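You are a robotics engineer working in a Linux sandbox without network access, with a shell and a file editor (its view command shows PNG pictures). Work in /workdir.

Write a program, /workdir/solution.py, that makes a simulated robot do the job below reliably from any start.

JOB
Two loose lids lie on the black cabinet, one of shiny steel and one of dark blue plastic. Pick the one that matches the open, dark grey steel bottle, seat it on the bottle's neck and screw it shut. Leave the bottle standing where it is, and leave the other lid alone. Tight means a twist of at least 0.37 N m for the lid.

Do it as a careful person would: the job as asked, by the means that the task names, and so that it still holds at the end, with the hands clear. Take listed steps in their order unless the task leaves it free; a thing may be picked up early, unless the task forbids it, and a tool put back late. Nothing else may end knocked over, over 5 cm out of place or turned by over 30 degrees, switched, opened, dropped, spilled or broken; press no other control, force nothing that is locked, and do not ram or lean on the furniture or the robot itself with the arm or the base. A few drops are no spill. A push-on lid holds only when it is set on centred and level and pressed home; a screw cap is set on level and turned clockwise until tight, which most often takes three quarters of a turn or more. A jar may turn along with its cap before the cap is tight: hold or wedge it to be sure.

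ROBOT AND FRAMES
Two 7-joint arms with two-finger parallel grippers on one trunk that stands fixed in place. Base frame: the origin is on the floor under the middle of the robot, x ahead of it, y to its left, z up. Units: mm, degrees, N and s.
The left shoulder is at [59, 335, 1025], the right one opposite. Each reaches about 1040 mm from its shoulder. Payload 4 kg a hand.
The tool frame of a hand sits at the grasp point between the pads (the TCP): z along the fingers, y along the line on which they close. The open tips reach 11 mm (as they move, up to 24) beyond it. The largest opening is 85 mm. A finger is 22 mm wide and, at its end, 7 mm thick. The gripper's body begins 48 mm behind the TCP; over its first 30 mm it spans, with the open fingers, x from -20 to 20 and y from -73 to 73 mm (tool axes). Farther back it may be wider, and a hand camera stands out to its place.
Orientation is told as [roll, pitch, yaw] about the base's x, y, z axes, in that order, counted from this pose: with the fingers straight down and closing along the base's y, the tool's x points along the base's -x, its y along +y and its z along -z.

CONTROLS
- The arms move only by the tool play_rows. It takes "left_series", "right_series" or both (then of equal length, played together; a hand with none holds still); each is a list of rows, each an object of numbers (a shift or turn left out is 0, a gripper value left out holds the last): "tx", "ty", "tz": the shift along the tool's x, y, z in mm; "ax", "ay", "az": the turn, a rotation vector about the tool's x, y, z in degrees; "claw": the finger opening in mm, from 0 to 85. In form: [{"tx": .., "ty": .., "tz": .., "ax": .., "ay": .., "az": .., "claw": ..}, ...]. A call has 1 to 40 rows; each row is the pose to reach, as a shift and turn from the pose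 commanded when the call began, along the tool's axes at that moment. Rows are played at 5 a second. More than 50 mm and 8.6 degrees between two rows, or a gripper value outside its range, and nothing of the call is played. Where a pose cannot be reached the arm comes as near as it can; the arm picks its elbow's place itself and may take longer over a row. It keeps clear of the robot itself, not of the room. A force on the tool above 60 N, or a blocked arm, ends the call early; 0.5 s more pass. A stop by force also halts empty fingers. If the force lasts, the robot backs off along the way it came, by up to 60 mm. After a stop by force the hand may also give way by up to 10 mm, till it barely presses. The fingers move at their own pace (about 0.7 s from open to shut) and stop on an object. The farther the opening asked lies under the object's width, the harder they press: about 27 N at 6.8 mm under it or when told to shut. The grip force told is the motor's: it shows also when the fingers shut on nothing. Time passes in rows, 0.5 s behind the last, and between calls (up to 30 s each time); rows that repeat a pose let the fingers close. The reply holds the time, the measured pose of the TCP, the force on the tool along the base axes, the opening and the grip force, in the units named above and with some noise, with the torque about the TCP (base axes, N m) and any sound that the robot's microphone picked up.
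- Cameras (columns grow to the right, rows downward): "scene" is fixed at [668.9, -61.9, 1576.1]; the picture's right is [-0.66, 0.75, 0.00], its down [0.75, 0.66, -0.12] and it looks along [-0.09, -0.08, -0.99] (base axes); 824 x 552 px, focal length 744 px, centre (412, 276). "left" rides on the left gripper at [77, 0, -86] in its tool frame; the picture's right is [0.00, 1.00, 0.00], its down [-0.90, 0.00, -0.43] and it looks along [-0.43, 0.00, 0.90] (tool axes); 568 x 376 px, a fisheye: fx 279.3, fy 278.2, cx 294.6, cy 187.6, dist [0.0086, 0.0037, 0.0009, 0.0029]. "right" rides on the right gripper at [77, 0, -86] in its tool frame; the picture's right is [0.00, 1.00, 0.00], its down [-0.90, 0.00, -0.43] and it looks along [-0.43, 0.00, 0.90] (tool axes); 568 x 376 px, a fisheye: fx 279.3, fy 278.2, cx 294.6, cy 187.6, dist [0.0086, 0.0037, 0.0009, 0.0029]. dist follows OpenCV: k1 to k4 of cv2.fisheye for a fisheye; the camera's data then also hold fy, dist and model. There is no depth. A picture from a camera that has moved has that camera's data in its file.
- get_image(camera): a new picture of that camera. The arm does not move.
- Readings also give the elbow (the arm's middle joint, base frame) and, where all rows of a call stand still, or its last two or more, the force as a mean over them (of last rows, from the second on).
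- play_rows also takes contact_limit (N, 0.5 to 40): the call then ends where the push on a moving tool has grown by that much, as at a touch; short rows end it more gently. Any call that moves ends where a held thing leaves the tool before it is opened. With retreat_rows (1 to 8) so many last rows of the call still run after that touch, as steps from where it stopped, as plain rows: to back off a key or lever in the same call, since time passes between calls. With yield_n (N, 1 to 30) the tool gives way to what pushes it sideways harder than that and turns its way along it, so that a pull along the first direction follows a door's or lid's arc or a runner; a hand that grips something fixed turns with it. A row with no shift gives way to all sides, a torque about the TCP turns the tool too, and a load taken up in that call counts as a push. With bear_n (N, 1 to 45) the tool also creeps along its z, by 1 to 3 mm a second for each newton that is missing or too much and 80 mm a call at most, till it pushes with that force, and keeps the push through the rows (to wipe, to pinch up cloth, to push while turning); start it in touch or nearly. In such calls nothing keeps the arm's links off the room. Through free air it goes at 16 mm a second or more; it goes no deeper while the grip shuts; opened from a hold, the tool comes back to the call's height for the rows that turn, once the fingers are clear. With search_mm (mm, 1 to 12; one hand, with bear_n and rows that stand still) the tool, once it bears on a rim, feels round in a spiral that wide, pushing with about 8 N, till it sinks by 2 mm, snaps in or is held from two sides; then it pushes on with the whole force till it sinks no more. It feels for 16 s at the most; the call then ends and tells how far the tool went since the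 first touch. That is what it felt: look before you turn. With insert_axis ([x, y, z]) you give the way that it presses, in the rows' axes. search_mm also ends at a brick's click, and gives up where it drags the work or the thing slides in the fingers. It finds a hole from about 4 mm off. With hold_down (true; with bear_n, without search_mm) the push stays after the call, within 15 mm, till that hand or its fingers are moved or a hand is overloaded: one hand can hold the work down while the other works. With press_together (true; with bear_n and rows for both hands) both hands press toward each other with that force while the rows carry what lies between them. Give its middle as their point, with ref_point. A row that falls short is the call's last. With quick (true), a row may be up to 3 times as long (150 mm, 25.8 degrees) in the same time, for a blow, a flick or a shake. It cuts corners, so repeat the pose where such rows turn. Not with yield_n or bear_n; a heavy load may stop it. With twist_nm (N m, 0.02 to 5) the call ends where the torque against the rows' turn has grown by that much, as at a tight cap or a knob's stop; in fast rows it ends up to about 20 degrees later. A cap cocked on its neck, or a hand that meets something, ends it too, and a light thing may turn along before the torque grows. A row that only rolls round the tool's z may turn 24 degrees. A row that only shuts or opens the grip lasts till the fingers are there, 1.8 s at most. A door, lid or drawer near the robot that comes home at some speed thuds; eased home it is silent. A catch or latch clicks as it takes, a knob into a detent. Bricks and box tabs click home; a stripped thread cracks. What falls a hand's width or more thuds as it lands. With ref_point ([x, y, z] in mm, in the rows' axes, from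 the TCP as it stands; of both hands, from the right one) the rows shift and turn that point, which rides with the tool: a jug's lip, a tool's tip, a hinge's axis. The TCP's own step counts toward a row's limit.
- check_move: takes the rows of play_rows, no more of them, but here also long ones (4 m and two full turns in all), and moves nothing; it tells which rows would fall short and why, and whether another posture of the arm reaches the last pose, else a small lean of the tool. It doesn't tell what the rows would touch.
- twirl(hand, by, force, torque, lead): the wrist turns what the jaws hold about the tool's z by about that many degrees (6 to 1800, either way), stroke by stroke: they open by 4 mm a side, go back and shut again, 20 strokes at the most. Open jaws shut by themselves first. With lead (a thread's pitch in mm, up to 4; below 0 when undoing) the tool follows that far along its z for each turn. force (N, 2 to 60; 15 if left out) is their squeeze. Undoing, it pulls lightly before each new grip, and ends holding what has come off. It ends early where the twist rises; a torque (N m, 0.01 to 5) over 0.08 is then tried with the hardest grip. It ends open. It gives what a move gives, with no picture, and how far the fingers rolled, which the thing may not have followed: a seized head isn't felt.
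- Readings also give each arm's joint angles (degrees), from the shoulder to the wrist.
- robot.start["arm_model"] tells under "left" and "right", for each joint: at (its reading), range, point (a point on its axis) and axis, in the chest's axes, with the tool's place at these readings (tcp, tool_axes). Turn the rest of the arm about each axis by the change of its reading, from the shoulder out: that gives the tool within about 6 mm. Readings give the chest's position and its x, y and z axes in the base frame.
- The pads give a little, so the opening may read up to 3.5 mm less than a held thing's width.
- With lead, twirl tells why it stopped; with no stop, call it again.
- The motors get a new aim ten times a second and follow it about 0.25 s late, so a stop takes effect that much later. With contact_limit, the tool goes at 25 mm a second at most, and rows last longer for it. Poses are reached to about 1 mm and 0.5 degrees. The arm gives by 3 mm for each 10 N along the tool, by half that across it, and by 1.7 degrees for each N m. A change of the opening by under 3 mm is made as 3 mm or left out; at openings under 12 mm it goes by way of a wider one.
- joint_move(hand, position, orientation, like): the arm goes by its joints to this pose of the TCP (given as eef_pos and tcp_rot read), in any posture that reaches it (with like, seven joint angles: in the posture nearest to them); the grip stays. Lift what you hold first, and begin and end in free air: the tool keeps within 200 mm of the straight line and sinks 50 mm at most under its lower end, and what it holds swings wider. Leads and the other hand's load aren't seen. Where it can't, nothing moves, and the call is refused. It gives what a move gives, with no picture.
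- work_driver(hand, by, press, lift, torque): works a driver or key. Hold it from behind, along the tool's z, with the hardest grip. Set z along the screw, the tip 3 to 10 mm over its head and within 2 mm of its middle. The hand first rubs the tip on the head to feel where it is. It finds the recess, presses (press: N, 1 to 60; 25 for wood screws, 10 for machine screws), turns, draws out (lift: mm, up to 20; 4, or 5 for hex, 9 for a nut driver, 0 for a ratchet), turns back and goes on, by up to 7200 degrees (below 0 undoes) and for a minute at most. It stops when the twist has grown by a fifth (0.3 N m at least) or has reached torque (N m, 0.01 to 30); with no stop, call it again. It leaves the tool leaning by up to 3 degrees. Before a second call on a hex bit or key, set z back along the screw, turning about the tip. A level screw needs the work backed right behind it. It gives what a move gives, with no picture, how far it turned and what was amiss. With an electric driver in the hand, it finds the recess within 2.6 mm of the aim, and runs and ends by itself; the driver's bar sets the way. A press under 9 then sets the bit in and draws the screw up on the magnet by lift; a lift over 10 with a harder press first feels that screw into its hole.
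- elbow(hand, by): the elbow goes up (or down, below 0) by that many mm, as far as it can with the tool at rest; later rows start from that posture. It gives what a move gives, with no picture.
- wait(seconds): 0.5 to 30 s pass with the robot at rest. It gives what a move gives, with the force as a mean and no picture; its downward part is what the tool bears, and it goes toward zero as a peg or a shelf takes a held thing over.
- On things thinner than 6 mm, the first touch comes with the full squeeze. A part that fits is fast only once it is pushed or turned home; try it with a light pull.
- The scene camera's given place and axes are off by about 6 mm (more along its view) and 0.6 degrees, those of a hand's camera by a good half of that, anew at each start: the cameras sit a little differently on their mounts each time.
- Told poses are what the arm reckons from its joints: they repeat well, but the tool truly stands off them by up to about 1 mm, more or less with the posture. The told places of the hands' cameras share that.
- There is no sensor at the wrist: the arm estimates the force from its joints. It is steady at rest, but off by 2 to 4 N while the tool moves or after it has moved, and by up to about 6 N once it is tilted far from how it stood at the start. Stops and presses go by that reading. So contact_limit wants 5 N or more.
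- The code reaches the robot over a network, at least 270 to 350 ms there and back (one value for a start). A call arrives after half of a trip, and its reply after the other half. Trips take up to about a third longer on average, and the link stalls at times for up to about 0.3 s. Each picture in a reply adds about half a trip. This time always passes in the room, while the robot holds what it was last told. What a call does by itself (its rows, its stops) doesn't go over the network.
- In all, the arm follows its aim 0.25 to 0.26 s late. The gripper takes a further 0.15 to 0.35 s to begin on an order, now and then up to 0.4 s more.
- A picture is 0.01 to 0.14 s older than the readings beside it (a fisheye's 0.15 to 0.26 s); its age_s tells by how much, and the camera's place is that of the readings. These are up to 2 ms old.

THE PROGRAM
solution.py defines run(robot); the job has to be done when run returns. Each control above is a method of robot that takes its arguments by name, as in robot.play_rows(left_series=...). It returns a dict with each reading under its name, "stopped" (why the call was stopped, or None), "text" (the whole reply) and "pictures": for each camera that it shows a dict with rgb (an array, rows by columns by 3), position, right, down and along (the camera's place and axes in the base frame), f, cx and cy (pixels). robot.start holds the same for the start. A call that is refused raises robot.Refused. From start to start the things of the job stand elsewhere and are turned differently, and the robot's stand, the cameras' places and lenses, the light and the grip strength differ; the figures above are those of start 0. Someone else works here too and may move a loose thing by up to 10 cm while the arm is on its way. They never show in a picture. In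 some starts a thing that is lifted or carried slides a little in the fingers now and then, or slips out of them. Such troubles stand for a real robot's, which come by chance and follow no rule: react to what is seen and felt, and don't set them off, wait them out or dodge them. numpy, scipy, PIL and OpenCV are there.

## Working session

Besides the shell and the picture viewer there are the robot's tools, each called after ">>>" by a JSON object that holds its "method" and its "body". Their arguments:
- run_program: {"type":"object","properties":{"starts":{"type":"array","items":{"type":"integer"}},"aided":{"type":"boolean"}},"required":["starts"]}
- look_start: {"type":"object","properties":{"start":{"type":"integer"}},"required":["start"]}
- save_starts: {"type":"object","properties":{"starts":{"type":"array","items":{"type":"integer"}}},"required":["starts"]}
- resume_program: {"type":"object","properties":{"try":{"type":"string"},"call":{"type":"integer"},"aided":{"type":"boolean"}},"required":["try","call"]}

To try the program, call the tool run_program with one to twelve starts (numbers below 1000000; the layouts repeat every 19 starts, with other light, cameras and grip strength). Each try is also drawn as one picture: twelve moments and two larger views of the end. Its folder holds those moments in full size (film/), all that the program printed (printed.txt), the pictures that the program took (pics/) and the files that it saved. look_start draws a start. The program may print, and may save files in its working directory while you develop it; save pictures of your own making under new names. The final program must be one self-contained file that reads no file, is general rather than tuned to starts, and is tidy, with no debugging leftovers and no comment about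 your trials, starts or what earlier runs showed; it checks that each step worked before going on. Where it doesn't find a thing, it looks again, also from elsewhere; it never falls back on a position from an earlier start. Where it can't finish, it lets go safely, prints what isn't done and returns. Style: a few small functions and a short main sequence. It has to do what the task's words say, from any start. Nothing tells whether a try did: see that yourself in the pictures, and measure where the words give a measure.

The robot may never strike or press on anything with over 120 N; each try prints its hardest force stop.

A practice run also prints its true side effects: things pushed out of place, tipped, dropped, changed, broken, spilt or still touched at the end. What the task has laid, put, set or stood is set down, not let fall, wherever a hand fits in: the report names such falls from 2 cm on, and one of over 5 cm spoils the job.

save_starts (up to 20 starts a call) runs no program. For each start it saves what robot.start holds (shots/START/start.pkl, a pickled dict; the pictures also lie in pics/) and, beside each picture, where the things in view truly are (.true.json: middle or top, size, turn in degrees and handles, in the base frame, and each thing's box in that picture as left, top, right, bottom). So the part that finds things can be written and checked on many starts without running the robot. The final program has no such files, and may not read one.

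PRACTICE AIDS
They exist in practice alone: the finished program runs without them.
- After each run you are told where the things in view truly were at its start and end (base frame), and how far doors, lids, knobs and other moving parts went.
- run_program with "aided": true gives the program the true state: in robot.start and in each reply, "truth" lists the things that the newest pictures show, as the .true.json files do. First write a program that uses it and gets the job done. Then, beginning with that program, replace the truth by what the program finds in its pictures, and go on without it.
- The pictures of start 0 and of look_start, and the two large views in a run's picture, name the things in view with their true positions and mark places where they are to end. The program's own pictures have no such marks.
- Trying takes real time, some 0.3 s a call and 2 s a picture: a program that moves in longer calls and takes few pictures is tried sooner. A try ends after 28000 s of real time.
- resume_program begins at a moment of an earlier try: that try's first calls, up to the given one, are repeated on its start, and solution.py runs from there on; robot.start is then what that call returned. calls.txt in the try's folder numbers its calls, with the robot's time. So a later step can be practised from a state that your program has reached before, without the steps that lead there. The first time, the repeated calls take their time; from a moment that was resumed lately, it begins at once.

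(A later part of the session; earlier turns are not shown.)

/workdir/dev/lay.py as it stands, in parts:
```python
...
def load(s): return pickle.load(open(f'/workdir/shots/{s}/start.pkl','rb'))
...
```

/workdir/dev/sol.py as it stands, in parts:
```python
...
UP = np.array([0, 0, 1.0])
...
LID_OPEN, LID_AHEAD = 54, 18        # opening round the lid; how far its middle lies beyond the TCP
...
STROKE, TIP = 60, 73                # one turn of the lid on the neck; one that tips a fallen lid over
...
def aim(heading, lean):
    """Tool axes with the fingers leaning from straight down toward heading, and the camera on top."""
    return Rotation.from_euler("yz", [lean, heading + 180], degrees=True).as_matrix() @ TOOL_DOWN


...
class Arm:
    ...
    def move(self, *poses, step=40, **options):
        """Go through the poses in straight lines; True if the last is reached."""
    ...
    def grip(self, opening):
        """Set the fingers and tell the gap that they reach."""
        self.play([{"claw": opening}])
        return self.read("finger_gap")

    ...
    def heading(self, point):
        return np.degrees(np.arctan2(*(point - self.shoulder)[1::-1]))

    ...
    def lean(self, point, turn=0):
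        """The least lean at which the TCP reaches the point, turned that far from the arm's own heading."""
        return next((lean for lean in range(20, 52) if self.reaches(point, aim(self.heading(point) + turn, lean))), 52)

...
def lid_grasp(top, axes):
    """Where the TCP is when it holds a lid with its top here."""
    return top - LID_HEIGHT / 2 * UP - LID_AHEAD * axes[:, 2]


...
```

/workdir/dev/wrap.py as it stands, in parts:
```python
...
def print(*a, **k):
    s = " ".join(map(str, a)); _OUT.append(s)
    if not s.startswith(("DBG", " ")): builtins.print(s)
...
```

>>> {"method": "run_program", "body": {"starts": [120,121,122,123,124,125,126,127,128,129]}}

```text
start 120: the program ran to its end; ended at 197 s after 95 calls; force stops 0; side effects: none; picture: runs/035_start120/film.png
truly, at the start (base frame, mm): steel bottle middle [814.0, 89.0, 701.0], turned 95.0 degrees; leather camera bag flap middle [598.0, 294.0, 784.0], turned to 41.8 degrees (shut 0.0, open 120.0); filament printer power switch middle [520.0, -378.0, 741.0], turned to -0.0 degrees (shut 0.0, open 36.0); leather camera bag middle [598.0, 294.0, 655.0], turned -43.0 degrees; filament printer home button middle [498.0, -413.0, 737.0], slid to -0.0 (shut 0.0, open 2.0); lid middle [792.0, 241.0, 741.0], turned -45.0 degrees; filament printer load button middle [476.0, -435.0, 737.0], slid to -0.0 (shut 0.0, open 2.0); print head middle [716.0, -502.0, 990.0], slid to 0.0 (shut 0.0, open 240.0); camera bag strap middle [525.0, 224.0, 604.0]; earbud middle [538.0, 649.0, 779.0], turned -73.0 degrees; printer second feed tube middle [635.0, -545.0, 1096.0]; filament printer unload button middle [454.0, -457.0, 737.0], slid to -0.0 (shut 0.0, open 2.0); printer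 feed tube middle [646.0, -548.0, 1125.0]; earbud middle [511.0, 676.0, 779.0], turned -59.0 degrees; filament printer file button middle [432.0, -478.0, 737.0], slid to -0.0 (shut 0.0, open 2.0); printer print head cable middle [669.0, -559.0, 1130.0]
truly, at the end (base frame, mm): steel bottle middle [814.0, 88.0, 701.0], turned 92.0 degrees; lid middle [814.0, 88.0, 812.0], turned 53.0 degrees; lid middle [792.0, 241.0, 741.0], turned -45.0 degrees; leather camera bag flap middle [598.0, 294.0, 784.0], turned to 41.8 degrees (shut 0.0, open 120.0); air conditioner louver middle [945.0, 351.0, 1055.0], slid to 0.0 (shut 0.0, open 30.0); spray bottle trigger middle [869.0, -225.0, 800.0], turned to -0.0 degrees (shut 0.0, open 20.0); rubbing alcohol bottle middle [792.0, 241.0, 663.0], turned -45.0 degrees; small glass jar middle [921.0, 126.0, 634.0], turned -45.0 degrees; grease tub middle [898.0, -7.0, 605.0], turned -45.0 degrees; glass of soil middle [1090.0, 140.0, 818.0], turned -45.0 degrees; spray bottle middle [842.0, -213.0, 712.0], turned 155.0 degrees; small glass jar middle [965.0, 82.0, 634.0], turned -45.0 degrees; air conditioner warmer button middle [1074.0, 236.0, 921.0], slid to -0.0 (shut 0.0, open 2.0); air conditioner cooler button middle [1074.0, 236.0, 887.0], slid to -0.0 (shut 0.0, open 2.0); air conditioner mode button middle [1074.0, 236.0, 853.0], slid to -0.0 (shut 0.0, open 2.0); lid middle [797.0, -118.0, 586.0], turned -45.0 degrees
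truly, parts that move: leather camera bag flap turns from 0 (shut) to 120 (open) degrees: 41.8 at the start, 41.8 to 41.8 on the way, 41.8 at the end; filament printer power switch turns from 0 (shut) to 36 (open) degrees: -0 at the start, -0 to -0 on the way, -0 at the end; filament printer home button slides from 0 (shut) to 2 (open) mm: -0 at the start, -0 to -0 on the way, -0 at the end; filament printer load button slides from 0 (shut) to 2 (open) mm: -0 at the start, -0 to -0 on the way, -0 at the end; print head slides from 0 (shut) to 240 (open) mm: 0 at the start, 0 to 0 on the way, 0 at the end; filament printer unload button slides from 0 (shut) to 2 (open) mm: -0 at the start, -0 to -0 on the way, -0 at the end; filament printer file button slides from 0 (shut) to 2 (open) mm: -0 at the start, -0 to -0 on the way, -0 at the end; filament printer print button slides from 0 (shut) to 2 (open) mm: -0 at the start, -0 to -0 on the way, -0 at the end
Done: the lid is screwed tight.

start 121: the program ran to its end; ended at 206 s after 99 calls; force stops 0; side effects: none; picture: runs/035_start121/film.png
truly, at the start (base frame, mm): steel bottle middle [746.0, -30.0, 701.0], turned 119.0 degrees; leather camera bag flap middle [598.0, 223.0, 784.0], turned to 41.8 degrees (shut 0.0, open 120.0); leather camera bag middle [598.0, 223.0, 655.0], turned -43.0 degrees; lid middle [792.0, 170.0, 741.0], turned -45.0 degrees; camera bag strap middle [525.0, 154.0, 604.0]; filament printer power switch middle [520.0, -449.0, 741.0], turned to -0.0 degrees (shut 0.0, open 36.0); lid middle [660.0, 24.0, 594.0], turned -45.0 degrees; rubbing alcohol bottle middle [792.0, 170.0, 663.0], turned -45.0 degrees; filament printer home button middle [498.0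, -483.0, 737.0], slid to -0.0 (shut 0.0, open 2.0); print head middle [716.0, -573.0, 990.0], slid to 0.0 (shut 0.0, open 240.0); filament printer load button middle [476.0, -505.0, 737.0], slid to -0.0 (shut 0.0, open 2.0); printer second feed tube middle [636.0, -615.0, 1096.0]; earbud middle [539.0, 578.0, 779.0], turned -73.0 degrees
truly, at the end (base frame, mm): steel bottle middle [744.0, -30.0, 701.0], turned 120.0 degrees; lid middle [744.0, -30.0, 812.0], turned 5.0 degrees; leather camera bag flap middle [598.0, 223.0, 784.0], turned to 41.8 degrees (shut 0.0, open 120.0); lid middle [792.0, 170.0, 741.0], turned -45.0 degrees; spray bottle trigger middle [869.0, -296.0, 800.0], turned to -0.0 degrees (shut 0.0, open 20.0); spray bottle middle [842.0, -283.0, 712.0], turned 155.0 degrees; lid middle [815.0, -104.0, 586.0], turned -45.0 degrees; rubbing alcohol bottle middle [792.0, 170.0, 663.0], turned -45.0 degrees; grease tub middle [898.0, -77.0, 605.0], turned -45.0 degrees; air conditioner louver middle [945.0, 280.0, 1055.0], slid to 0.0 (shut 0.0, open 30.0); leather camera bag middle [598.0, 223.0, 655.0], turned -43.0 degrees; small glass jar middle [921.0, 56.0, 634.0], turned -45.0 degrees; camera bag strap middle [525.0, 154.0, 604.0]; small glass jar middle [965.0, 11.0, 634.0], turned -45.0 degrees; filament spool middle [989.0, -338.0, 790.0], turned -172.0 degrees; wall hook middle [966.0, -148.0, 587.0], turned -45.0 degrees
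truly, parts that move: leather camera bag flap turns from 0 (shut) to 120 (open) degrees: 41.8 at the start, 41.8 to 41.8 on the way, 41.8 at the end; filament printer power switch turns from 0 (shut) to 36 (open) degrees: -0 at the start, -0 to -0 on the way, -0 at the end; filament printer home button slides from 0 (shut) to 2 (open) mm: -0 at the start, -0 to -0 on the way, -0 at the end; print head slides from 0 (shut) to 240 (open) mm: 0 at the start, 0 to 0 on the way, 0 at the end; filament printer load button slides from 0 (shut) to 2 (open) mm: -0 at the start, -0 to -0 on the way, -0 at the end; filament printer unload button slides from 0 (shut) to 2 (open) mm: -0 at the start, -0 to -0 on the way, -0 at the end; filament printer file button slides from 0 (shut) to 2 (open) mm: -0 at the start, -0 to -0 on the way, -0 at the end; filament printer print button slides from 0 (shut) to 2 (open) mm: -0 at the start, -0 to -0 on the way, -0 at the end
Done: the lid is screwed tight.

start 122: the program ran to its end; ended at 225 s after 111 calls; force stops 0; side effects: none; picture: runs/035_start122/film.png
truly, at the start (base frame, mm): steel bottle middle [709.0, -52.0, 701.0], turned 78.0 degrees; leather camera bag flap middle [598.0, 223.0, 784.0], turned to 41.8 degrees (shut 0.0, open 120.0); filament printer power switch middle [520.0, -449.0, 741.0], turned to -0.0 degrees (shut 0.0, open 36.0); filament printer home button middle [498.0, -484.0, 737.0], slid to -0.0 (shut 0.0, open 2.0); filament printer load button middle [476.0, -505.0, 737.0], slid to -0.0 (shut 0.0, open 2.0); print head middle [715.0, -573.0, 990.0], slid to 0.0 (shut 0.0, open 240.0); leather camera bag middle [598.0, 223.0, 655.0], turned -43.0 degrees; spray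 bottle trigger middle [869.0, -296.0, 800.0], turned to -0.0 degrees (shut 0.0, open 20.0); lid middle [792.0, 170.0, 741.0], turned -45.0 degrees; filament printer unload button middle [454.0, -527.0, 737.0], slid to -0.0 (shut 0.0, open 2.0); camera bag strap middle [525.0, 154.0, 604.0]; filament printer file button middle [432.0, -549.0, 737.0], slid to -0.0 (shut 0.0, open 2.0); spray bottle middle [842.0, -284.0, 712.0], turned 155.0 degrees; build plate middle [548.0, -618.0, 784.0], turned -135.0 degrees; filament printer print button middle [410.0, -571.0, 737.0], slid to -0.0 (shut 0.0, open 2.0); heated bed middle [555.0, -626.0, 777.0], slid to 0.0 (shut 0.0, open 170.0)
truly, at the end (base frame, mm): steel bottle middle [708.0, -52.0, 701.0], turned 74.0 degrees; lid middle [708.0, -52.0, 813.0], turned 36.0 degrees; leather camera bag flap middle [598.0, 223.0, 784.0], turned to 41.8 degrees (shut 0.0, open 120.0); spray bottle trigger middle [869.0, -296.0, 800.0], turned to -0.0 degrees (shut 0.0, open 20.0); lid middle [792.0, 170.0, 741.0], turned -45.0 degrees; spray bottle middle [842.0, -284.0, 712.0], turned 155.0 degrees; lid middle [783.0, -136.0, 586.0], turned -45.0 degrees; rubbing alcohol bottle middle [792.0, 170.0, 663.0], turned -45.0 degrees; leather camera bag middle [598.0, 223.0, 655.0], turned -43.0 degrees; grease tub middle [898.0, -78.0, 605.0], turned -45.0 degrees; camera bag strap middle [525.0, 154.0, 604.0]; filament printer power switch middle [520.0, -449.0, 741.0], turned to -0.0 degrees (shut 0.0, open 36.0); small glass jar middle [921.0, 55.0, 634.0], turned -45.0 degrees; air conditioner louver middle [945.0, 279.0, 1055.0], slid to 0.0 (shut 0.0, open 30.0); filament spool middle [989.0, -338.0, 790.0], turned -172.0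 degrees
truly, parts that move: leather camera bag flap turns from 0 (shut) to 120 (open) degrees: 41.8 at the start, 41.8 to 41.8 on the way, 41.8 at the end; filament printer power switch turns from 0 (shut) to 36 (open) degrees: -0 at the start, -0 to -0 on the way, -0 at the end; filament printer home button slides from 0 (shut) to 2 (open) mm: -0 at the start, -0 to -0 on the way, -0 at the end; filament printer load button slides from 0 (shut) to 2 (open) mm: -0 at the start, -0 to -0 on the way, -0 at the end; print head slides from 0 (shut) to 240 (open) mm: 0 at the start, 0 to 0 on the way, 0 at the end; spray bottle trigger turns from 0 (shut) to 20 (open) degrees: -0 at the start, -0 to -0 on the way, -0 at the end; filament printer unload button slides from 0 (shut) to 2 (open) mm: -0 at the start, -0 to -0 on the way, -0 at the end; filament printer file button slides from 0 (shut) to 2 (open) mm: -0 at the start, -0 to -0 on the way, -0 at the end
Done: the lid is screwed tight.

start 123: the program ran to its end; ended at 198 s after 97 calls; force stops 0; side effects: none; picture: runs/035_start123/film.png
truly, at the start (base frame, mm): steel bottle middle [668.0, -49.0, 701.0], turned 157.0 degrees; leather camera bag flap middle [633.0, 258.0, 784.0], turned to 41.8 degrees (shut 0.0, open 120.0); filament printer power switch middle [555.0, -413.0, 741.0], turned to -0.0 degrees (shut 0.0, open 36.0); filament printer home button middle [533.0, -448.0, 737.0], slid to -0.0 (shut 0.0, open 2.0); leather camera bag middle [633.0, 258.0, 655.0], turned -43.0 degrees; filament printer load button middle [511.0, -470.0, 737.0], slid to -0.0 (shut 0.0, open 2.0); camera bag strap middle [560.0, 189.0, 604.0]; filament printer unload button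 middle [490.0, -492.0, 737.0], slid to -0.0 (shut 0.0, open 2.0); lid middle [827.0, 205.0, 741.0], turned -45.0 degrees; filament printer file button middle [468.0, -514.0, 737.0], slid to -0.0 (shut 0.0, open 2.0); print head middle [751.0, -537.0, 990.0], slid to 0.0 (shut 0.0, open 240.0); filament printer print button middle [446.0, -536.0, 737.0], slid to -0.0 (shut 0.0, open 2.0); printer second feed tube middle [671.0, -580.0, 1096.0]; lid middle [684.0, 48.0, 594.0], turned -45.0 degrees
truly, at the end (base frame, mm): steel bottle middle [665.0, -47.0, 701.0], turned 157.0 degrees; lid middle [665.0, -47.0, 813.0], turned 35.0 degrees; leather camera bag flap middle [633.0, 258.0, 784.0], turned to 41.8 degrees (shut 0.0, open 120.0); spray bottle trigger middle [904.0, -261.0, 800.0], turned to -0.0 degrees (shut 0.0, open 20.0); filament printer power switch middle [555.0, -413.0, 741.0], turned to -0.0 degrees (shut 0.0, open 36.0); spray bottle middle [877.0, -248.0, 712.0], turned 155.0 degrees; lid middle [827.0, 205.0, 741.0], turned -45.0 degrees; lid middle [840.0, -79.0, 586.0], turned -45.0 degrees; filament printer home button middle [533.0, -448.0, 737.0], slid to -0.0 (shut 0.0, open 2.0); camera bag strap middle [560.0, 189.0, 604.0]; leather camera bag middle [633.0, 258.0, 655.0], turned -43.0 degrees; filament printer load button middle [511.0, -470.0, 737.0], slid to -0.0 (shut 0.0, open 2.0)
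truly, parts that move: leather camera bag flap turns from 0 (shut) to 120 (open) degrees: 41.8 at the start, 41.8 to 41.8 on the way, 41.8 at the end; filament printer power switch turns from 0 (shut) to 36 (open) degrees: -0 at the start, -0 to -0 on the way, -0 at the end; filament printer home button slides from 0 (shut) to 2 (open) mm: -0 at the start, -0 to -0 on the way, -0 at the end; filament printer load button slides from 0 (shut) to 2 (open) mm: -0 at the start, -0 to -0 on the way, -0 at the end; filament printer unload button slides from 0 (shut) to 2 (open) mm: -0 at the start, -0 to -0 on the way, -0 at the end; filament printer file button slides from 0 (shut) to 2 (open) mm: -0 at the start, -0 to -0 on the way, -0 at the end; print head slides from 0 (shut) to 240 (open) mm: 0 at the start, 0 to 0 on the way, 0 at the end; filament printer print button slides from 0 (shut) to 2 (open) mm: -0 at the start, -0 to -0 on the way, -0 at the end
Done: the lid is screwed tight.

start 124: the program ran to its end; ended at 209 s after 99 calls; force stops 0; side effects: none; picture: runs/035_start124/film.png
truly, at the start (base frame, mm): steel bottle middle [796.0, -60.0, 701.0], turned 33.0 degrees; leather camera bag flap middle [598.0, 223.0, 784.0], turned to 41.8 degrees (shut 0.0, open 120.0); filament printer power switch middle [520.0, -449.0, 741.0], turned to -0.0 degrees (shut 0.0, open 36.0); filament printer home button middle [498.0, -483.0, 737.0], slid to -0.0 (shut 0.0, open 2.0); filament printer load button middle [476.0, -505.0, 737.0], slid to -0.0 (shut 0.0, open 2.0); filament printer unload button middle [454.0, -527.0, 737.0], slid to -0.0 (shut 0.0, open 2.0); printer second feed tube middle [636.0, -615.0, 1096.0];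 leather camera bag middle [598.0, 223.0, 655.0], turned -43.0 degrees; lid middle [792.0, 170.0, 741.0], turned -45.0 degrees; filament printer file button middle [432.0, -549.0, 737.0], slid to -0.0 (shut 0.0, open 2.0); filament printer print button middle [410.0, -571.0, 737.0], slid to -0.0 (shut 0.0, open 2.0); camera bag strap middle [525.0, 154.0, 604.0]; build plate middle [548.0, -618.0, 784.0], turned -135.0 degrees; filament printer stop button middle [388.0, -593.0, 737.0], slid to -0.0 (shut 0.0, open 2.0); heated bed middle [555.0, -625.0, 777.0], slid to 0.0 (shut 0.0, open 170.0); air conditioner louver middle [945.0, 280.0, 1055.0], slid to 0.0 (shut 0.0, open 30.0)
truly, at the end (base frame, mm): steel bottle middle [795.0, -59.0, 701.0], turned 34.0 degrees; lid middle [795.0, -59.0, 812.0], turned 52.0 degrees; spray bottle trigger middle [869.0, -296.0, 800.0], turned to -0.0 degrees (shut 0.0, open 20.0); leather camera bag flap middle [598.0, 223.0, 784.0], turned to 41.8 degrees (shut 0.0, open 120.0); lid middle [792.0, 170.0, 741.0], turned -45.0 degrees; spray bottle middle [842.0, -283.0, 712.0], turned 155.0 degrees; lid middle [793.0, -184.0, 586.0], turned -45.0 degrees; grease tub middle [898.0, -77.0, 605.0], turned -45.0 degrees; filament spool middle [989.0, -338.0, 790.0], turned -172.0 degrees; air conditioner louver middle [945.0, 280.0, 1055.0], slid to 0.0 (shut 0.0, open 30.0); small glass jar middle [921.0, 56.0, 634.0], turned -45.0 degrees; rubbing alcohol bottle middle [792.0, 170.0, 663.0], turned -45.0 degrees; small glass jar middle [965.0, 11.0, 634.0], turned -45.0 degrees; glass of soil middle [1090.0, 70.0, 818.0], turned -45.0 degrees; wall hook middle [966.0, -148.0, 587.0], turned -45.0 degrees; small glass jar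 middle [1008.0, -31.0, 634.0], turned -45.0 degrees
truly, parts that move: leather camera bag flap turns from 0 (shut) to 120 (open) degrees: 41.8 at the start, 41.8 to 41.8 on the way, 41.8 at the end; filament printer power switch turns from 0 (shut) to 36 (open) degrees: -0 at the start, -0 to -0 on the way, -0 at the end; filament printer home button slides from 0 (shut) to 2 (open) mm: -0 at the start, -0 to -0 on the way, -0 at the end; filament printer load button slides from 0 (shut) to 2 (open) mm: -0 at the start, -0 to -0 on the way, -0 at the end; filament printer unload button slides from 0 (shut) to 2 (open) mm: -0 at the start, -0 to -0 on the way, -0 at the end; filament printer file button slides from 0 (shut) to 2 (open) mm: -0 at the start, -0 to -0 on the way, -0 at the end; filament printer print button slides from 0 (shut) to 2 (open) mm: -0 at the start, -0 to -0 on the way, -0 at the end; filament printer stop button slides from 0 (shut) to 2 (open) mm: -0 at the start, -0 to -0 on the way, -0 at the end
Done: the lid is screwed tight.

start 125: the program ran to its end; ended at 202 s after 99 calls; force stops 0; side effects: none; picture: runs/035_start125/film.png
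truly, at the start (base frame, mm): steel bottle middle [777.0, 129.0, 701.0], turned 166.0 degrees; leather camera bag flap middle [633.0, 258.0, 784.0], turned to 41.8 degrees (shut 0.0, open 120.0); filament printer power switch middle [555.0, -413.0, 741.0], turned to -0.0 degrees (shut 0.0, open 36.0); filament printer home button middle [533.0, -448.0, 737.0], slid to -0.0 (shut 0.0, open 2.0); filament printer load button middle [511.0, -470.0, 737.0], slid to -0.0 (shut 0.0, open 2.0); leather camera bag middle [633.0, 258.0, 655.0], turned -43.0 degrees; filament printer unload button middle [489.0, -492.0, 737.0], slid to -0.0 (shut 0.0, open 2.0); lid middle [827.0, 205.0, 741.0], turned -45.0 degrees; filament printer file button middle [467.0, -514.0, 737.0], slid to -0.0 (shut 0.0, open 2.0); print head middle [751.0, -538.0, 990.0], slid to 0.0 (shut 0.0, open 240.0); earbud middle [574.0, 613.0, 779.0], turned -73.0 degrees; camera bag strap middle [560.0, 189.0, 604.0]; spray bottle trigger middle [904.0, -261.0, 800.0], turned to -0.0 degrees (shut 0.0, open 20.0); filament printer print button middle [445.0, -536.0, 737.0], slid to -0.0 (shut 0.0, open 2.0); earbud middle [546.0, 640.0, 779.0], turned -59.0 degrees; build plate middle [583.0, -583.0, 784.0], turned -135.0 degrees
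truly, at the end (base frame, mm): steel bottle middle [777.0, 131.0, 701.0], turned 167.0 degrees; lid middle [777.0, 131.0, 812.0], turned 60.0 degrees; leather camera bag flap middle [633.0, 258.0, 784.0], turned to 41.8 degrees (shut 0.0, open 120.0); lid middle [827.0, 205.0, 741.0], turned -45.0 degrees; rubbing alcohol bottle middle [827.0, 205.0, 663.0], turned -45.0 degrees; air conditioner louver middle [980.0, 315.0, 1055.0], slid to 0.0 (shut 0.0, open 30.0); leather camera bag middle [633.0, 258.0, 655.0], turned -43.0 degrees; small glass jar middle [956.0, 91.0, 634.0], turned -45.0 degrees; spray bottle trigger middle [904.0, -261.0, 800.0], turned to -0.0 degrees (shut 0.0, open 20.0); air conditioner warmer button middle [1110.0, 200.0, 921.0], slid to -0.0 (shut 0.0, open 2.0); air conditioner cooler button middle [1110.0, 200.0, 887.0], slid to -0.0 (shut 0.0, open 2.0); camera bag strap middle [560.0, 189.0, 604.0]; grease tub middle [933.0, -42.0, 605.0], turned -45.0 degrees; air conditioner mode button middle [1110.0, 200.0, 853.0], slid to -0.0 (shut 0.0, open 2.0); small glass jar middle [1001.0, 46.0, 634.0], turned -45.0 degrees; glass of soil middle [1126.0, 105.0, 818.0], turned -45.0 degrees
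truly, parts that move: leather camera bag flap turns from 0 (shut) to 120 (open) degrees: 41.8 at the start, 41.8 to 41.8 on the way, 41.8 at the end; filament printer power switch turns from 0 (shut) to 36 (open) degrees: -0 at the start, -0 to -0 on the way, -0 at the end; filament printer home button slides from 0 (shut) to 2 (open) mm: -0 at the start, -0 to -0 on the way, -0 at the end; filament printer load button slides from 0 (shut) to 2 (open) mm: -0 at the start, -0 to -0 on the way, -0 at the end; filament printer unload button slides from 0 (shut) to 2 (open) mm: -0 at the start, -0 to -0 on the way, -0 at the end; filament printer file button slides from 0 (shut) to 2 (open) mm: -0 at the start, -0 to -0 on the way, -0 at the end; print head slides from 0 (shut) to 240 (open) mm: 0 at the start, 0 to 0 on the way, 0 at the end; spray bottle trigger turns from 0 (shut) to 20 (open) degrees: -0 at the start, -0 to -0 on the way, -0 at the end
Done: the lid is screwed tight.

start 126: the program ran to its end; ended at 201 s after 99 calls; force stops 0; side effects: none; picture: runs/035_start126/film.png
truly, at the start (base frame, mm): steel bottle middle [651.0, 91.0, 701.0], turned 122.0 degrees; leather camera bag flap middle [562.0, 258.0, 784.0], turned to 41.8 degrees (shut 0.0, open 120.0); lid middle [757.0, 205.0, 741.0], turned -45.0 degrees; leather camera bag middle [562.0, 258.0, 655.0], turned -43.0 degrees; air conditioner louver middle [910.0, 315.0, 1055.0], slid to 0.0 (shut 0.0, open 30.0); camera bag strap middle [489.0, 189.0, 604.0]; filament printer power switch middle [484.0, -413.0, 741.0], turned to -0.0 degrees (shut 0.0, open 36.0)
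truly, at the end (base frame, mm): steel bottle middle [650.0, 91.0, 701.0], turned 125.0 degrees; lid middle [650.0, 91.0, 812.0], turned 60.0 degrees; leather camera bag flap middle [562.0, 258.0, 784.0], turned to 41.8 degrees (shut 0.0, open 120.0); lid middle [757.0, 205.0, 741.0], turned -45.0 degrees; rubbing alcohol bottle middle [757.0, 205.0, 663.0], turned -45.0 degrees; leather camera bag middle [562.0, 258.0, 655.0], turned -43.0 degrees; camera bag strap middle [489.0, 189.0, 604.0]; spray bottle trigger middle [834.0, -261.0, 800.0], turned to -0.0 degrees (shut 0.0, open 20.0); lid middle [711.0, -137.0, 586.0], turned -45.0 degrees; air conditioner louver middle [910.0, 315.0, 1055.0], slid to 0.0 (shut 0.0, open 30.0); small glass jar middle [885.0, 91.0, 634.0], turned -45.0 degrees; spray bottle middle [806.0, -248.0, 712.0], turned 155.0 degrees; grease tub middle [863.0, -42.0, 605.0], turned -45.0 degrees; small glass jar middle [930.0, 46.0, 634.0], turned -45.0 degrees
truly, parts that move: leather camera bag flap turns from 0 (shut) to 120 (open) degrees: 41.8 at the start, 41.8 to 41.8 on the way, 41.8 at the end; air conditioner louver slides from 0 (shut) to 30 (open) mm: 0 at the start, 0 to 0 on the way, 0 at the end; filament printer power switch turns from 0 (shut) to 36 (open) degrees: -0 at the start, -0 to -0 on the way, -0 at the end; filament printer home button slides from 0 (shut) to 2 (open) mm: -0 at the start, -0 to -0 on the way, -0 at the end; print head slides from 0 (shut) to 240 (open) mm: -0 at the start, -0 to -0 on the way, -0 at the end; filament printer load button slides from 0 (shut) to 2 (open) mm: -0 at the start, -0 to -0 on the way, -0 at the end; filament printer unload button slides from 0 (shut) to 2 (open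) mm: -0 at the start, -0 to -0 on the way, -0 at the end; filament printer file button slides from 0 (shut) to 2 (open) mm: -0 at the start, -0 to -0 on the way, -0 at the end
Done: the lid is screwed tight.

start 127: the program ran to its end; ended at 212 s after 103 calls; force stops 0; side effects: none; picture: runs/035_start127/film.png
truly, at the start (base frame, mm): steel bottle middle [689.0, -92.0, 701.0], turned -137.0 degrees; leather camera bag flap middle [598.0, 223.0, 784.0], turned to 41.8 degrees (shut 0.0, open 120.0); filament printer power switch middle [520.0, -449.0, 741.0], turned to -0.0 degrees (shut 0.0, open 36.0); printer second feed tube middle [636.0, -615.0, 1096.0]; lid middle [792.0, 170.0, 741.0], turned -45.0 degrees; filament printer home button middle [498.0, -483.0, 737.0], slid to -0.0 (shut 0.0, open 2.0); leather camera bag middle [598.0, 223.0, 655.0], turned -43.0 degrees; print head middle [716.0, -573.0, 990.0], slid to -0.0 (shut 0.0, open 240.0); printer feed tube middle [646.0, -619.0, 1125.0]; filament printer load button middle [476.0, -505.0, 737.0], slid to -0.0 (shut 0.0, open 2.0); printer print head cable middle [669.0, -629.0, 1130.0]; filament printer unload button middle [454.0, -527.0, 737.0], slid to -0.0 (shut 0.0, open 2.0); camera bag strap middle [525.0, 154.0, 604.0]; air conditioner louver middle [945.0, 280.0, 1055.0], slid to 0.0 (shut 0.0, open 30.0); filament printer file button middle [432.0, -549.0, 737.0], slid to -0.0 (shut 0.0, open 2.0)
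truly, at the end (base frame, mm): steel bottle middle [690.0, -94.0, 702.0], turned -145.0 degrees; lid middle [690.0, -94.0, 812.0], turned 47.0 degrees; leather camera bag flap middle [598.0, 223.0, 784.0], turned to 41.8 degrees (shut 0.0, open 120.0); lid middle [792.0, 170.0, 741.0], turned -45.0 degrees; spray bottle trigger middle [869.0, -296.0, 800.0], turned to -0.0 degrees (shut 0.0, open 20.0); lid middle [785.0, -134.0, 586.0], turned -45.0 degrees; rubbing alcohol bottle middle [792.0, 170.0, 663.0], turned -45.0 degrees; leather camera bag middle [598.0, 223.0, 655.0], turned -43.0 degrees; filament printer power switch middle [520.0, -449.0, 741.0], turned to -0.0 degrees (shut 0.0, open 36.0); spray bottle middle [842.0, -283.0, 712.0], turned 155.0 degrees; camera bag strap middle [525.0, 154.0, 604.0]; grease tub middle [898.0, -77.0, 605.0], turned -45.0 degrees; filament printer home button middle [498.0, -483.0, 737.0], slid to -0.0 (shut 0.0, open 2.0); small glass jar middle [921.0, 56.0, 634.0], turned -45.0 degrees; print head middle [716.0, -573.0, 990.0], slid to -0.0 (shut 0.0, open 240.0); filament printer load button middle [476.0, -505.0, 737.0], slid to -0.0 (shut 0.0, open 2.0)
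truly, parts that move: leather camera bag flap turns from 0 (shut) to 120 (open) degrees: 41.8 at the start, 41.8 to 41.8 on the way, 41.8 at the end; filament printer power switch turns from 0 (shut) to 36 (open) degrees: -0 at the start, -0 to -0 on the way, -0 at the end; filament printer home button slides from 0 (shut) to 2 (open) mm: -0 at the start, -0 to -0 on the way, -0 at the end; print head slides from 0 (shut) to 240 (open) mm: -0 at the start, -0 to -0 on the way, -0 at the end; filament printer load button slides from 0 (shut) to 2 (open) mm: -0 at the start, -0 to -0 on the way, -0 at the end; filament printer unload button slides from 0 (shut) to 2 (open) mm: -0 at the start, -0 to -0 on the way, -0 at the end; air conditioner louver slides from 0 (shut) to 30 (open) mm: 0 at the start, 0 to 0 on the way, 0 at the end; filament printer file button slides from 0 (shut) to 2 (open) mm: -0 at the start, -0 to -0 on the way, -0 at the end
Done: the lid is screwed tight.

start 128: the program ran to its end; ended at 205 s after 99 calls; force stops 0; side effects: none; picture: runs/035_start128/film.png
truly, at the start (base frame, mm): steel bottle middle [802.0, -4.0, 701.0], turned -112.0 degrees; leather camera bag flap middle [598.0, 223.0, 784.0], turned to 41.8 degrees (shut 0.0, open 120.0); leather camera bag middle [598.0, 223.0, 655.0], turned -43.0 degrees; filament printer power switch middle [520.0, -449.0, 741.0], turned to -0.0 degrees (shut 0.0, open 36.0); lid middle [792.0, 170.0, 741.0], turned -45.0 degrees; camera bag strap middle [525.0, 154.0, 604.0]; earbud middle [539.0, 578.0, 779.0], turned -73.0 degrees; filament printer home button middle [498.0, -483.0, 737.0], slid to -0.0 (shut 0.0, open 2.0); print head middle [716.0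, -573.0, 990.0], slid to 0.0 (shut 0.0, open 240.0); printer second feed tube middle [636.0, -615.0, 1096.0]; filament printer load button middle [476.0, -505.0, 737.0], slid to -0.0 (shut 0.0, open 2.0); printer feed tube middle [646.0, -619.0, 1125.0]; earbud middle [511.0, 605.0, 779.0], turned -59.0 degrees; filament printer unload button middle [454.0, -527.0, 737.0], slid to -0.0 (shut 0.0, open 2.0)
truly, at the end (base frame, mm): steel bottle middle [802.0, -3.0, 701.0], turned -109.0 degrees; lid middle [802.0, -3.0, 813.0], turned 63.0 degrees; lid middle [792.0, 170.0, 741.0], turned -45.0 degrees; leather camera bag flap middle [598.0, 223.0, 784.0], turned to 41.8 degrees (shut 0.0, open 120.0); spray bottle trigger middle [869.0, -296.0, 800.0], turned to -0.0 degrees (shut 0.0, open 20.0); air conditioner louver middle [945.0, 280.0, 1055.0], slid to 0.0 (shut 0.0, open 30.0); rubbing alcohol bottle middle [792.0, 170.0, 663.0], turned -45.0 degrees; spray bottle middle [842.0, -283.0, 712.0], turned 155.0 degrees; small glass jar middle [921.0, 56.0, 634.0], turned -45.0 degrees; grease tub middle [898.0, -77.0, 605.0], turned -45.0 degrees; lid middle [796.0, -188.0, 586.0], turned -45.0 degrees; small glass jar middle [965.0, 11.0, 634.0], turned -45.0 degrees; glass of soil middle [1090.0, 70.0, 818.0], turned -45.0 degrees; air conditioner warmer button middle [1074.0, 166.0, 921.0], slid to -0.0 (shut 0.0, open 2.0); air conditioner cooler button middle [1074.0, 166.0, 887.0], slid to -0.0 (shut 0.0, open 2.0); air conditioner mode button middle [1074.0, 166.0, 853.0], slid to -0.0 (shut 0.0, open 2.0)
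truly, parts that move: leather camera bag flap turns from 0 (shut) to 120 (open) degrees: 41.8 at the start, 41.8 to 41.8 on the way, 41.8 at the end; filament printer power switch turns from 0 (shut) to 36 (open) degrees: -0 at the start, -0 to -0 on the way, -0 at the end; filament printer home button slides from 0 (shut) to 2 (open) mm: -0 at the start, -0 to -0 on the way, -0 at the end; print head slides from 0 (shut) to 240 (open) mm: 0 at the start, 0 to 0 on the way, 0 at the end; filament printer load button slides from 0 (shut) to 2 (open) mm: -0 at the start, -0 to -0 on the way, -0 at the end; filament printer unload button slides from 0 (shut) to 2 (open) mm: -0 at the start, -0 to -0 on the way, -0 at the end; filament printer file button slides from 0 (shut) to 2 (open) mm: -0 at the start, -0 to -0 on the way, -0 at the end; filament printer print button slides from 0 (shut) to 2 (open) mm: -0 at the start, -0 to -0 on the way, -0 at the end
Done: the lid is screwed tight.

start 129: the program ran to its end; ended at 206 s after 95 calls; force stops 0; side effects: none; picture: runs/035_start129/film.png
truly, at the start (base frame, mm): steel bottle middle [792.0, -169.0, 701.0], turned -59.0 degrees; leather camera bag flap middle [633.0, 258.0, 784.0], turned to 41.8 degrees (shut 0.0, open 120.0); filament printer power switch middle [555.0, -413.0, 741.0], turned to -0.0 degrees (shut 0.0, open 36.0); filament printer home button middle [533.0, -448.0, 737.0], slid to -0.0 (shut 0.0, open 2.0); filament printer load button middle [511.0, -470.0, 737.0], slid to -0.0 (shut 0.0, open 2.0); leather camera bag middle [633.0, 258.0, 655.0], turned -43.0 degrees; filament printer unload button middle [490.0, -492.0, 737.0], slid to -0.0 (shut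 0.0, open 2.0); printer second feed tube middle [671.0, -580.0, 1096.0]; filament printer file button middle [468.0, -514.0, 737.0], slid to -0.0 (shut 0.0, open 2.0); camera bag strap middle [560.0, 189.0, 604.0]; lid middle [827.0, 205.0, 741.0], turned -45.0 degrees; filament printer print button middle [446.0, -536.0, 737.0], slid to -0.0 (shut 0.0, open 2.0); filament printer stop button middle [424.0, -558.0, 737.0], slid to -0.0 (shut 0.0, open 2.0); build plate middle [583.0, -583.0, 784.0], turned -135.0 degrees; heated bed middle [591.0, -590.0, 777.0], slid to 0.0 (shut 0.0, open 170.0)
truly, at the end (base frame, mm): steel bottle middle [792.0, -169.0, 701.0], turned -58.0 degrees; lid middle [792.0, -169.0, 813.0], turned 31.0 degrees; spray bottle middle [877.0, -248.0, 712.0], turned 155.0 degrees; print head middle [751.0, -537.0, 990.0], slid to -0.0 (shut 0.0, open 240.0); filament printer power switch middle [555.0, -413.0, 741.0], turned to -0.0 degrees (shut 0.0, open 36.0); lid middle [840.0, -79.0, 586.0], turned -45.0 degrees; filament spool middle [1024.0, -303.0, 790.0], turned -172.0 degrees; filament printer home button middle [533.0, -448.0, 737.0], slid to -0.0 (shut 0.0, open 2.0); lid middle [827.0, 205.0, 741.0], turned -45.0 degrees; grease tub middle [933.0, -42.0, 605.0], turned -45.0 degrees; filament printer load button middle [511.0, -470.0, 737.0], slid to -0.0 (shut 0.0, open 2.0); filament printer unload button middle [490.0, -492.0, 737.0], slid to -0.0 (shut 0.0, open 2.0); leather camera bag flap middle [633.0, 258.0, 784.0], turned to 41.8 degrees (shut 0.0, open 120.0); build plate middle [583.0, -583.0, 784.0], turned -135.0 degrees; wall hook middle [1001.0, -112.0, 587.0], turned -45.0 degrees; heated bed middle [591.0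, -590.0, 777.0], slid to 0.0 (shut 0.0, open 170.0)
truly, parts that move: leather camera bag flap turns from 0 (shut) to 120 (open) degrees: 41.8 at the start, 41.8 to 41.8 on the way, 41.8 at the end; filament printer power switch turns from 0 (shut) to 36 (open) degrees: -0 at the start, -0 to -0 on the way, -0 at the end; filament printer home button slides from 0 (shut) to 2 (open) mm: -0 at the start, -0 to -0 on the way, -0 at the end; filament printer load button slides from 0 (shut) to 2 (open) mm: -0 at the start, -0 to -0 on the way, -0 at the end; filament printer unload button slides from 0 (shut) to 2 (open) mm: -0 at the start, -0 to -0 on the way, -0 at the end; filament printer file button slides from 0 (shut) to 2 (open) mm: -0 at the start, -0 to -0 on the way, -0 at the end; filament printer print button slides from 0 (shut) to 2 (open) mm: -0 at the start, -0 to -0 on the way, -0 at the end; filament printer stop button slides from 0 (shut) to 2 (open) mm: -0 at the start, -0 to -0 on the way, -0 at the end
Done: the lid is screwed tight.
```

```bash
cd /workdir && cmp solution.py dev/final.py && cmp solution.py runs/035_start129/solution.py && echo same; python - <<'E'
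import json, glob, numpy as np, re
def heads(run):
    out=[]
    for f in sorted(glob.glob(f'runs/{run}/pics/*_left.json')+glob.glob(f'runs/{run}/pics/*_right.json')):
        d=json.load(open(f)); p=d['position']; r=d['right']
        if 'pics/000' in f: continue
        if p[2]<1030: out.append((f.split('/')[-1][:5], [round(c) for c in p], round(np.degrees(np.arctan2(r[1],r[0]))+90)))
    return out
for run in ('031_start107','035_start126','033_start109','035_start128','035_start122','031_start103'):
    print(run, heads(run))
for run in ('035_start122','035_start127','033_start108','033_start116','033_start113','035_start121'):
    L=[l.split() for l in open(f'runs/{run}/calls.txt') if l[0].isdigit()]
    print(run, ''.join({'play_rows':'.','get_image':'I','joint_move':'J'}[l[3]] for l in L))
E
```

```text
same
031_start107 [('034_l', [617, 92, 1013], -63), ('036_l', [616, 92, 1013], 16), ('048_l', [543, 1, 774], -35), ('054_l', [599, 113, 1008], -22), ('081_l', [627, 93, 1019], -23)]
035_start126 [('034_l', [623, 92, 1013], -63), ('036_l', [622, 91, 1013], 17), ('048_l', [543, -1, 775], -35), ('054_l', [599, 112, 1009], -22), ('081_l', [630, 91, 1020], -23)]
033_start109 [('034_l', [772, -5, 1012], -66), ('036_l', [772, -6, 1013], 15), ('048_l', [615, -44, 772], -34), ('054_l', [741, 24, 1010], -25), ('081_l', [780, -5, 1020], -25)]
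035_start128 [('033_l', [768, -6, 1013], -65), ('036_l', [768, -4, 1013], 14), ('048_l', [615, -45, 772], -34), ('054_l', [741, 23, 1009], -24), ('082_l', [779, -5, 1019], -25)]
035_start122 [('033_l', [680, -48, 1013], -72), ('035_l', [680, -50, 1013], 8), ('047_l', [586, 10, 769], -21), ('068_l', [597, -6, 769], -22), ('074_l', [643, -11, 1010], -31), ('100_l', [690, -50, 1019], -32)]
031_start103 [('033_l', [677, -50, 1013], -72), ('036_l', [677, -52, 1013], 8), ('048_l', [584, 10, 769], -21), ('054_l', [643, -11, 1010], -31), ('081_l', [688, -49, 1019], -32)]
035_start122 IJ.J.I.I.I.I.I.I.I.I.I.I.I.I.I..I.I...I.....J.I.I.I...I....I......J.I.J.I..I...I...............................
035_start127 IJ.J.I.I.I.I.I.I.I.I.I.I.I.I.I..I.I...I....I......J.I.J.I..I...I.......................................
033_start108 IJ.J.I.I.I.I.I.I.I.I.I.I.I.I.I..I.I...I....I......J.I.J.I..I...I...........................................
033_start116 IJ.J.I.I.I.I.I.I.I.I.I.I.I.I.I..I.I...I....I......J.I.J.I..I...I.......................................
033_start113 IJ.J.I.I.I.I.I.I.I.I.I.I.I.I.I..I.I...I......I......J.I.J.I..I...I...................................
035_start121 IJ.J.I.I.I.I.I.I.I.I.I.I.I.I.I..I.I...I....I......J.I.J.I..I...I...................................
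```

View /workdir/runs/035_start122/film.png

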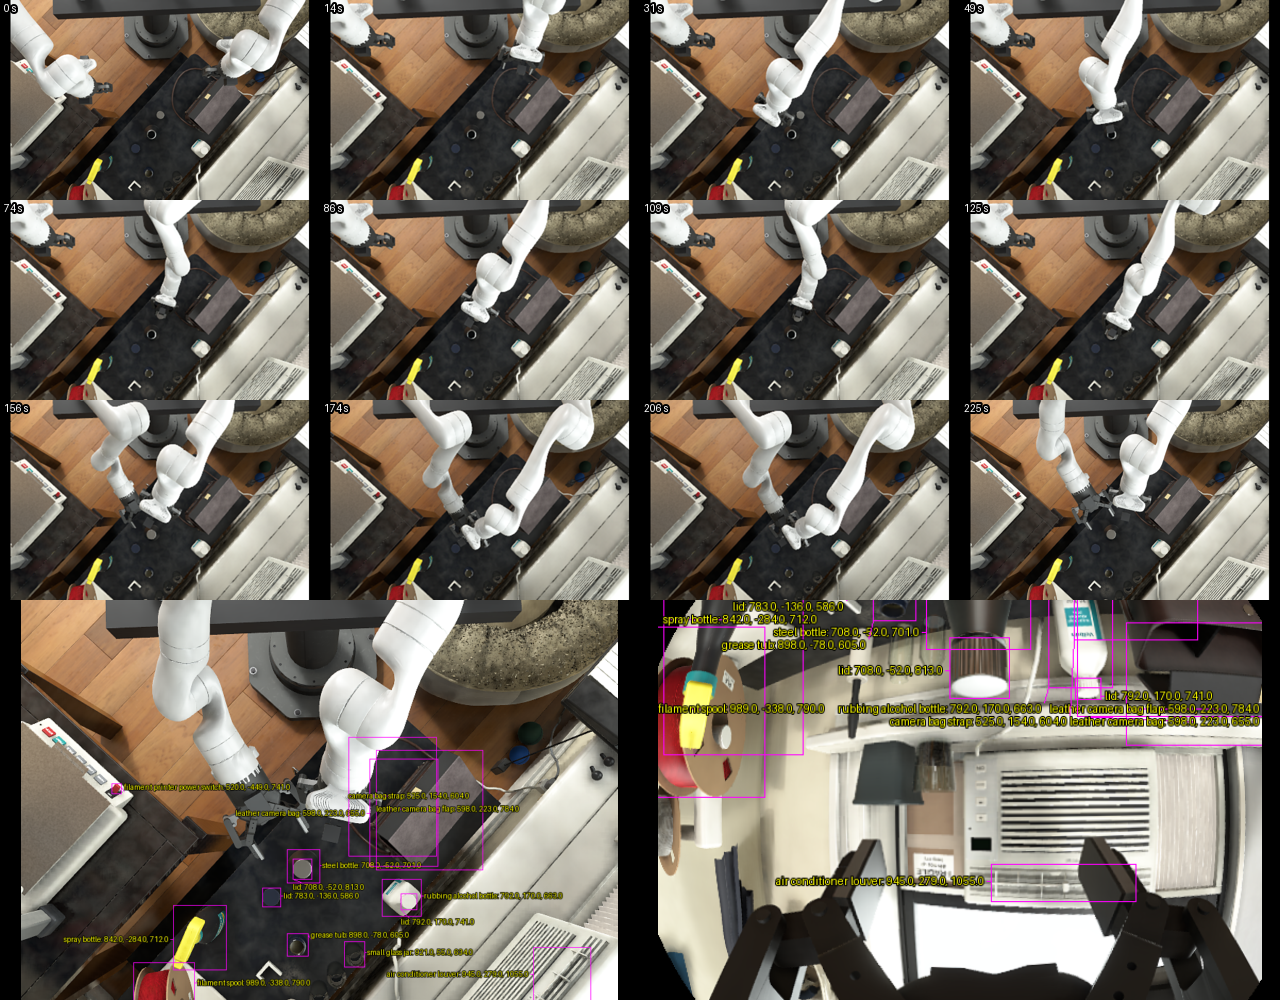

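```bash
cd /workdir && cat > dev/exp_break.py <<'E'

def _run(robot):
    turner, holder = Arm(robot, "left"), Arm(robot, "right")
    def twist():
        return np.array([turner.reply["left_torque"][2], -turner.reply["right_torque"][2]])
    def yaws():
        r = robot.get_image(camera="left")
        return [t['yaw'] for t in r.get('truth', []) if t['name'] == 'steel bottle' or t.get('size') == [38, 38, 28]]
    top = turner.goal[0] + 14 * UP + 18 * turner.goal[1][:, 2]
    own = turner.heading(top); lean = turner.lean(top, STROKE / 2)
    pose = lambda turn: (lid_grasp(top, aim(own + 30 - turn, lean)), aim(own + 30 - turn, lean))
    turner.move(pose(0))
    print('start', yaws())
    for run in range(2):
        turner.grip(0); log = [(0, twist(), yaws())]
        for turn in (1, 2, 3, 4, 6, 8, 11, 15, 20):
            turner.move(pose(turn)); log.append((turn, twist(), yaws()))
        turner.grip(LID_OPEN - 6); free = twist()
        print('; '.join(f"{t}: {(w - free).round(2)} {y}" for t, w, y in log), 'free', yaws())
        turner.move(pose(0))
E
cat dev/sol.py dev/wrap.py dev/exp_break.py > solution.py
```

```text
(no output)
```

>>> {"method": "resume_program", "body": {"try": "031_start107", "call": 89, "aided": true}}

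```text
start 107: the program ran to its end; ended at 224 s after 48 calls; force stops 0; side effects: flask is still touched; picture: runs/036_start107/film.png
truly, at the start (base frame, mm): steel bottle middle [651.0, 91.0, 701.0], turned 122.0 degrees; leather camera bag flap middle [562.0, 258.0, 784.0], turned to 41.8 degrees (shut 0.0, open 120.0); leather camera bag middle [562.0, 258.0, 655.0], turned -43.0 degrees; lid middle [757.0, 205.0, 741.0], turned -45.0 degrees; camera bag strap middle [489.0, 189.0, 604.0]; air conditioner louver middle [910.0, 315.0, 1055.0], slid to 0.0 (shut 0.0, open 30.0); filament printer power switch middle [484.0, -413.0, 741.0], turned to -0.0 degrees (shut 0.0, open 36.0); earbud middle [503.0, 613.0, 779.0], turned -73.0 degrees; rubbing alcohol bottle middle [757.0, 205.0, 663.0], turned -45.0 degrees
truly, at the end (base frame, mm): steel bottle middle [646.0, 93.0, 702.0], turned 124.0 degrees; lid middle [646.0, 93.0, 813.0], turned 68.0 degrees; lid middle [757.0, 205.0, 741.0], turned -45.0 degrees; rubbing alcohol bottle middle [757.0, 205.0, 663.0], turned -45.0 degrees; leather camera bag flap middle [562.0, 258.0, 784.0], turned to 41.8 degrees (shut 0.0, open 120.0); leather camera bag middle [562.0, 258.0, 655.0], turned -43.0 degrees; camera bag strap middle [489.0, 189.0, 604.0]; small glass jar middle [885.0, 91.0, 634.0], turned -45.0 degrees; lid middle [711.0, -137.0, 586.0], turned -45.0 degrees; grease tub middle [863.0, -42.0, 605.0], turned -45.0 degrees; small glass jar middle [930.0, 46.0, 634.0], turned -45.0 degrees; small glass jar middle [972.0, 4.0, 634.0], turned -45.0 degrees; wall hook middle [930.0, -113.0, 587.0], turned -45.0 degrees; spray bottle middle [806.0, -248.0, 712.0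], turned 155.0 degrees; lint roller middle [1011.0, -64.0, 683.0], turned -45.0 degrees; spray bottle trigger middle [833.0, -261.0, 800.0], turned to -0.0 degrees (shut 0.0, open 20.0)
truly, parts that move: leather camera bag flap turns from 0 (shut) to 120 (open) degrees: 41.8 at the start, 41.8 to 41.8 on the way, 41.8 at the end; air conditioner louver slides from 0 (shut) to 30 (open) mm: 0 at the start, 0 to 0 on the way, 0 at the end; filament printer power switch turns from 0 (shut) to 36 (open) degrees: -0 at the start, -0 to -0 on the way, -0 at the end; filament printer home button slides from 0 (shut) to 2 (open) mm: -0 at the start, -0 to -0 on the way, -0 at the end; print head slides from 0 (shut) to 240 (open) mm: -0 at the start, -0 to -0 on the way, -0 at the end; filament printer load button slides from 0 (shut) to 2 (open) mm: -0 at the start, -0 to -0 on the way, -0 at the end; filament printer unload button slides from 0 (shut) to 2 (open) mm: -0 at the start, -0 to -0 on the way, -0 at the end; filament printer file button slides from 0 (shut) to 2 (open) mm: -0 at the start, -0 to -0 on the way, -0 at the end
start [124.0, 73.0]
0: [0.23 0.09] [124.0, 73.0]; 1: [0.48 0.36] [124.0, 73.0]; 2: [0.77 0.7 ] [124.0, 72.0]; 3: [0.69 0.78] [123.0, 72.0]; 4: [0.78 0.84] [123.0, 72.0]; 6: [0.73 0.84] [123.0, 72.0]; 8: [0.75 0.83] [123.0, 72.0]; 11: [0.57 0.5 ] [124.0, 72.0]; 15: [0.81 0.8 ] [123.0, 71.0]; 20: [0.82 0.72] [123.0, 67.0] free [124.0, 69.0]
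0: [-0.02 -0.03] [124.0, 69.0]; 1: [0.19 0.23] [124.0, 68.0]; 2: [0.37 0.44] [124.0, 68.0]; 3: [0.53 0.55] [123.0, 67.0]; 4: [0.59 0.75] [123.0, 67.0]; 6: [0.6  0.63] [123.0, 66.0]; 8: [0.58 0.68] [123.0, 66.0]; 11: [0.43 0.74] [123.0, 66.0]; 15: [0.51 0.56] [124.0, 67.0]; 20: [0.7  0.81] [123.0, 66.0] free [124.0, 68.0]
```

```bash
cd /workdir && cp dev/final.py solution.py
```

```text
(no output)
```

```bash
cd /workdir && cmp solution.py runs/035_start129/solution.py && echo "final file = the one tried" && python -c "import solution" && grep -nE "DBG|truth|pickle|open\(" solution.py; wc -l solution.py
```

```text
final file = the one tried
673 solution.py
```

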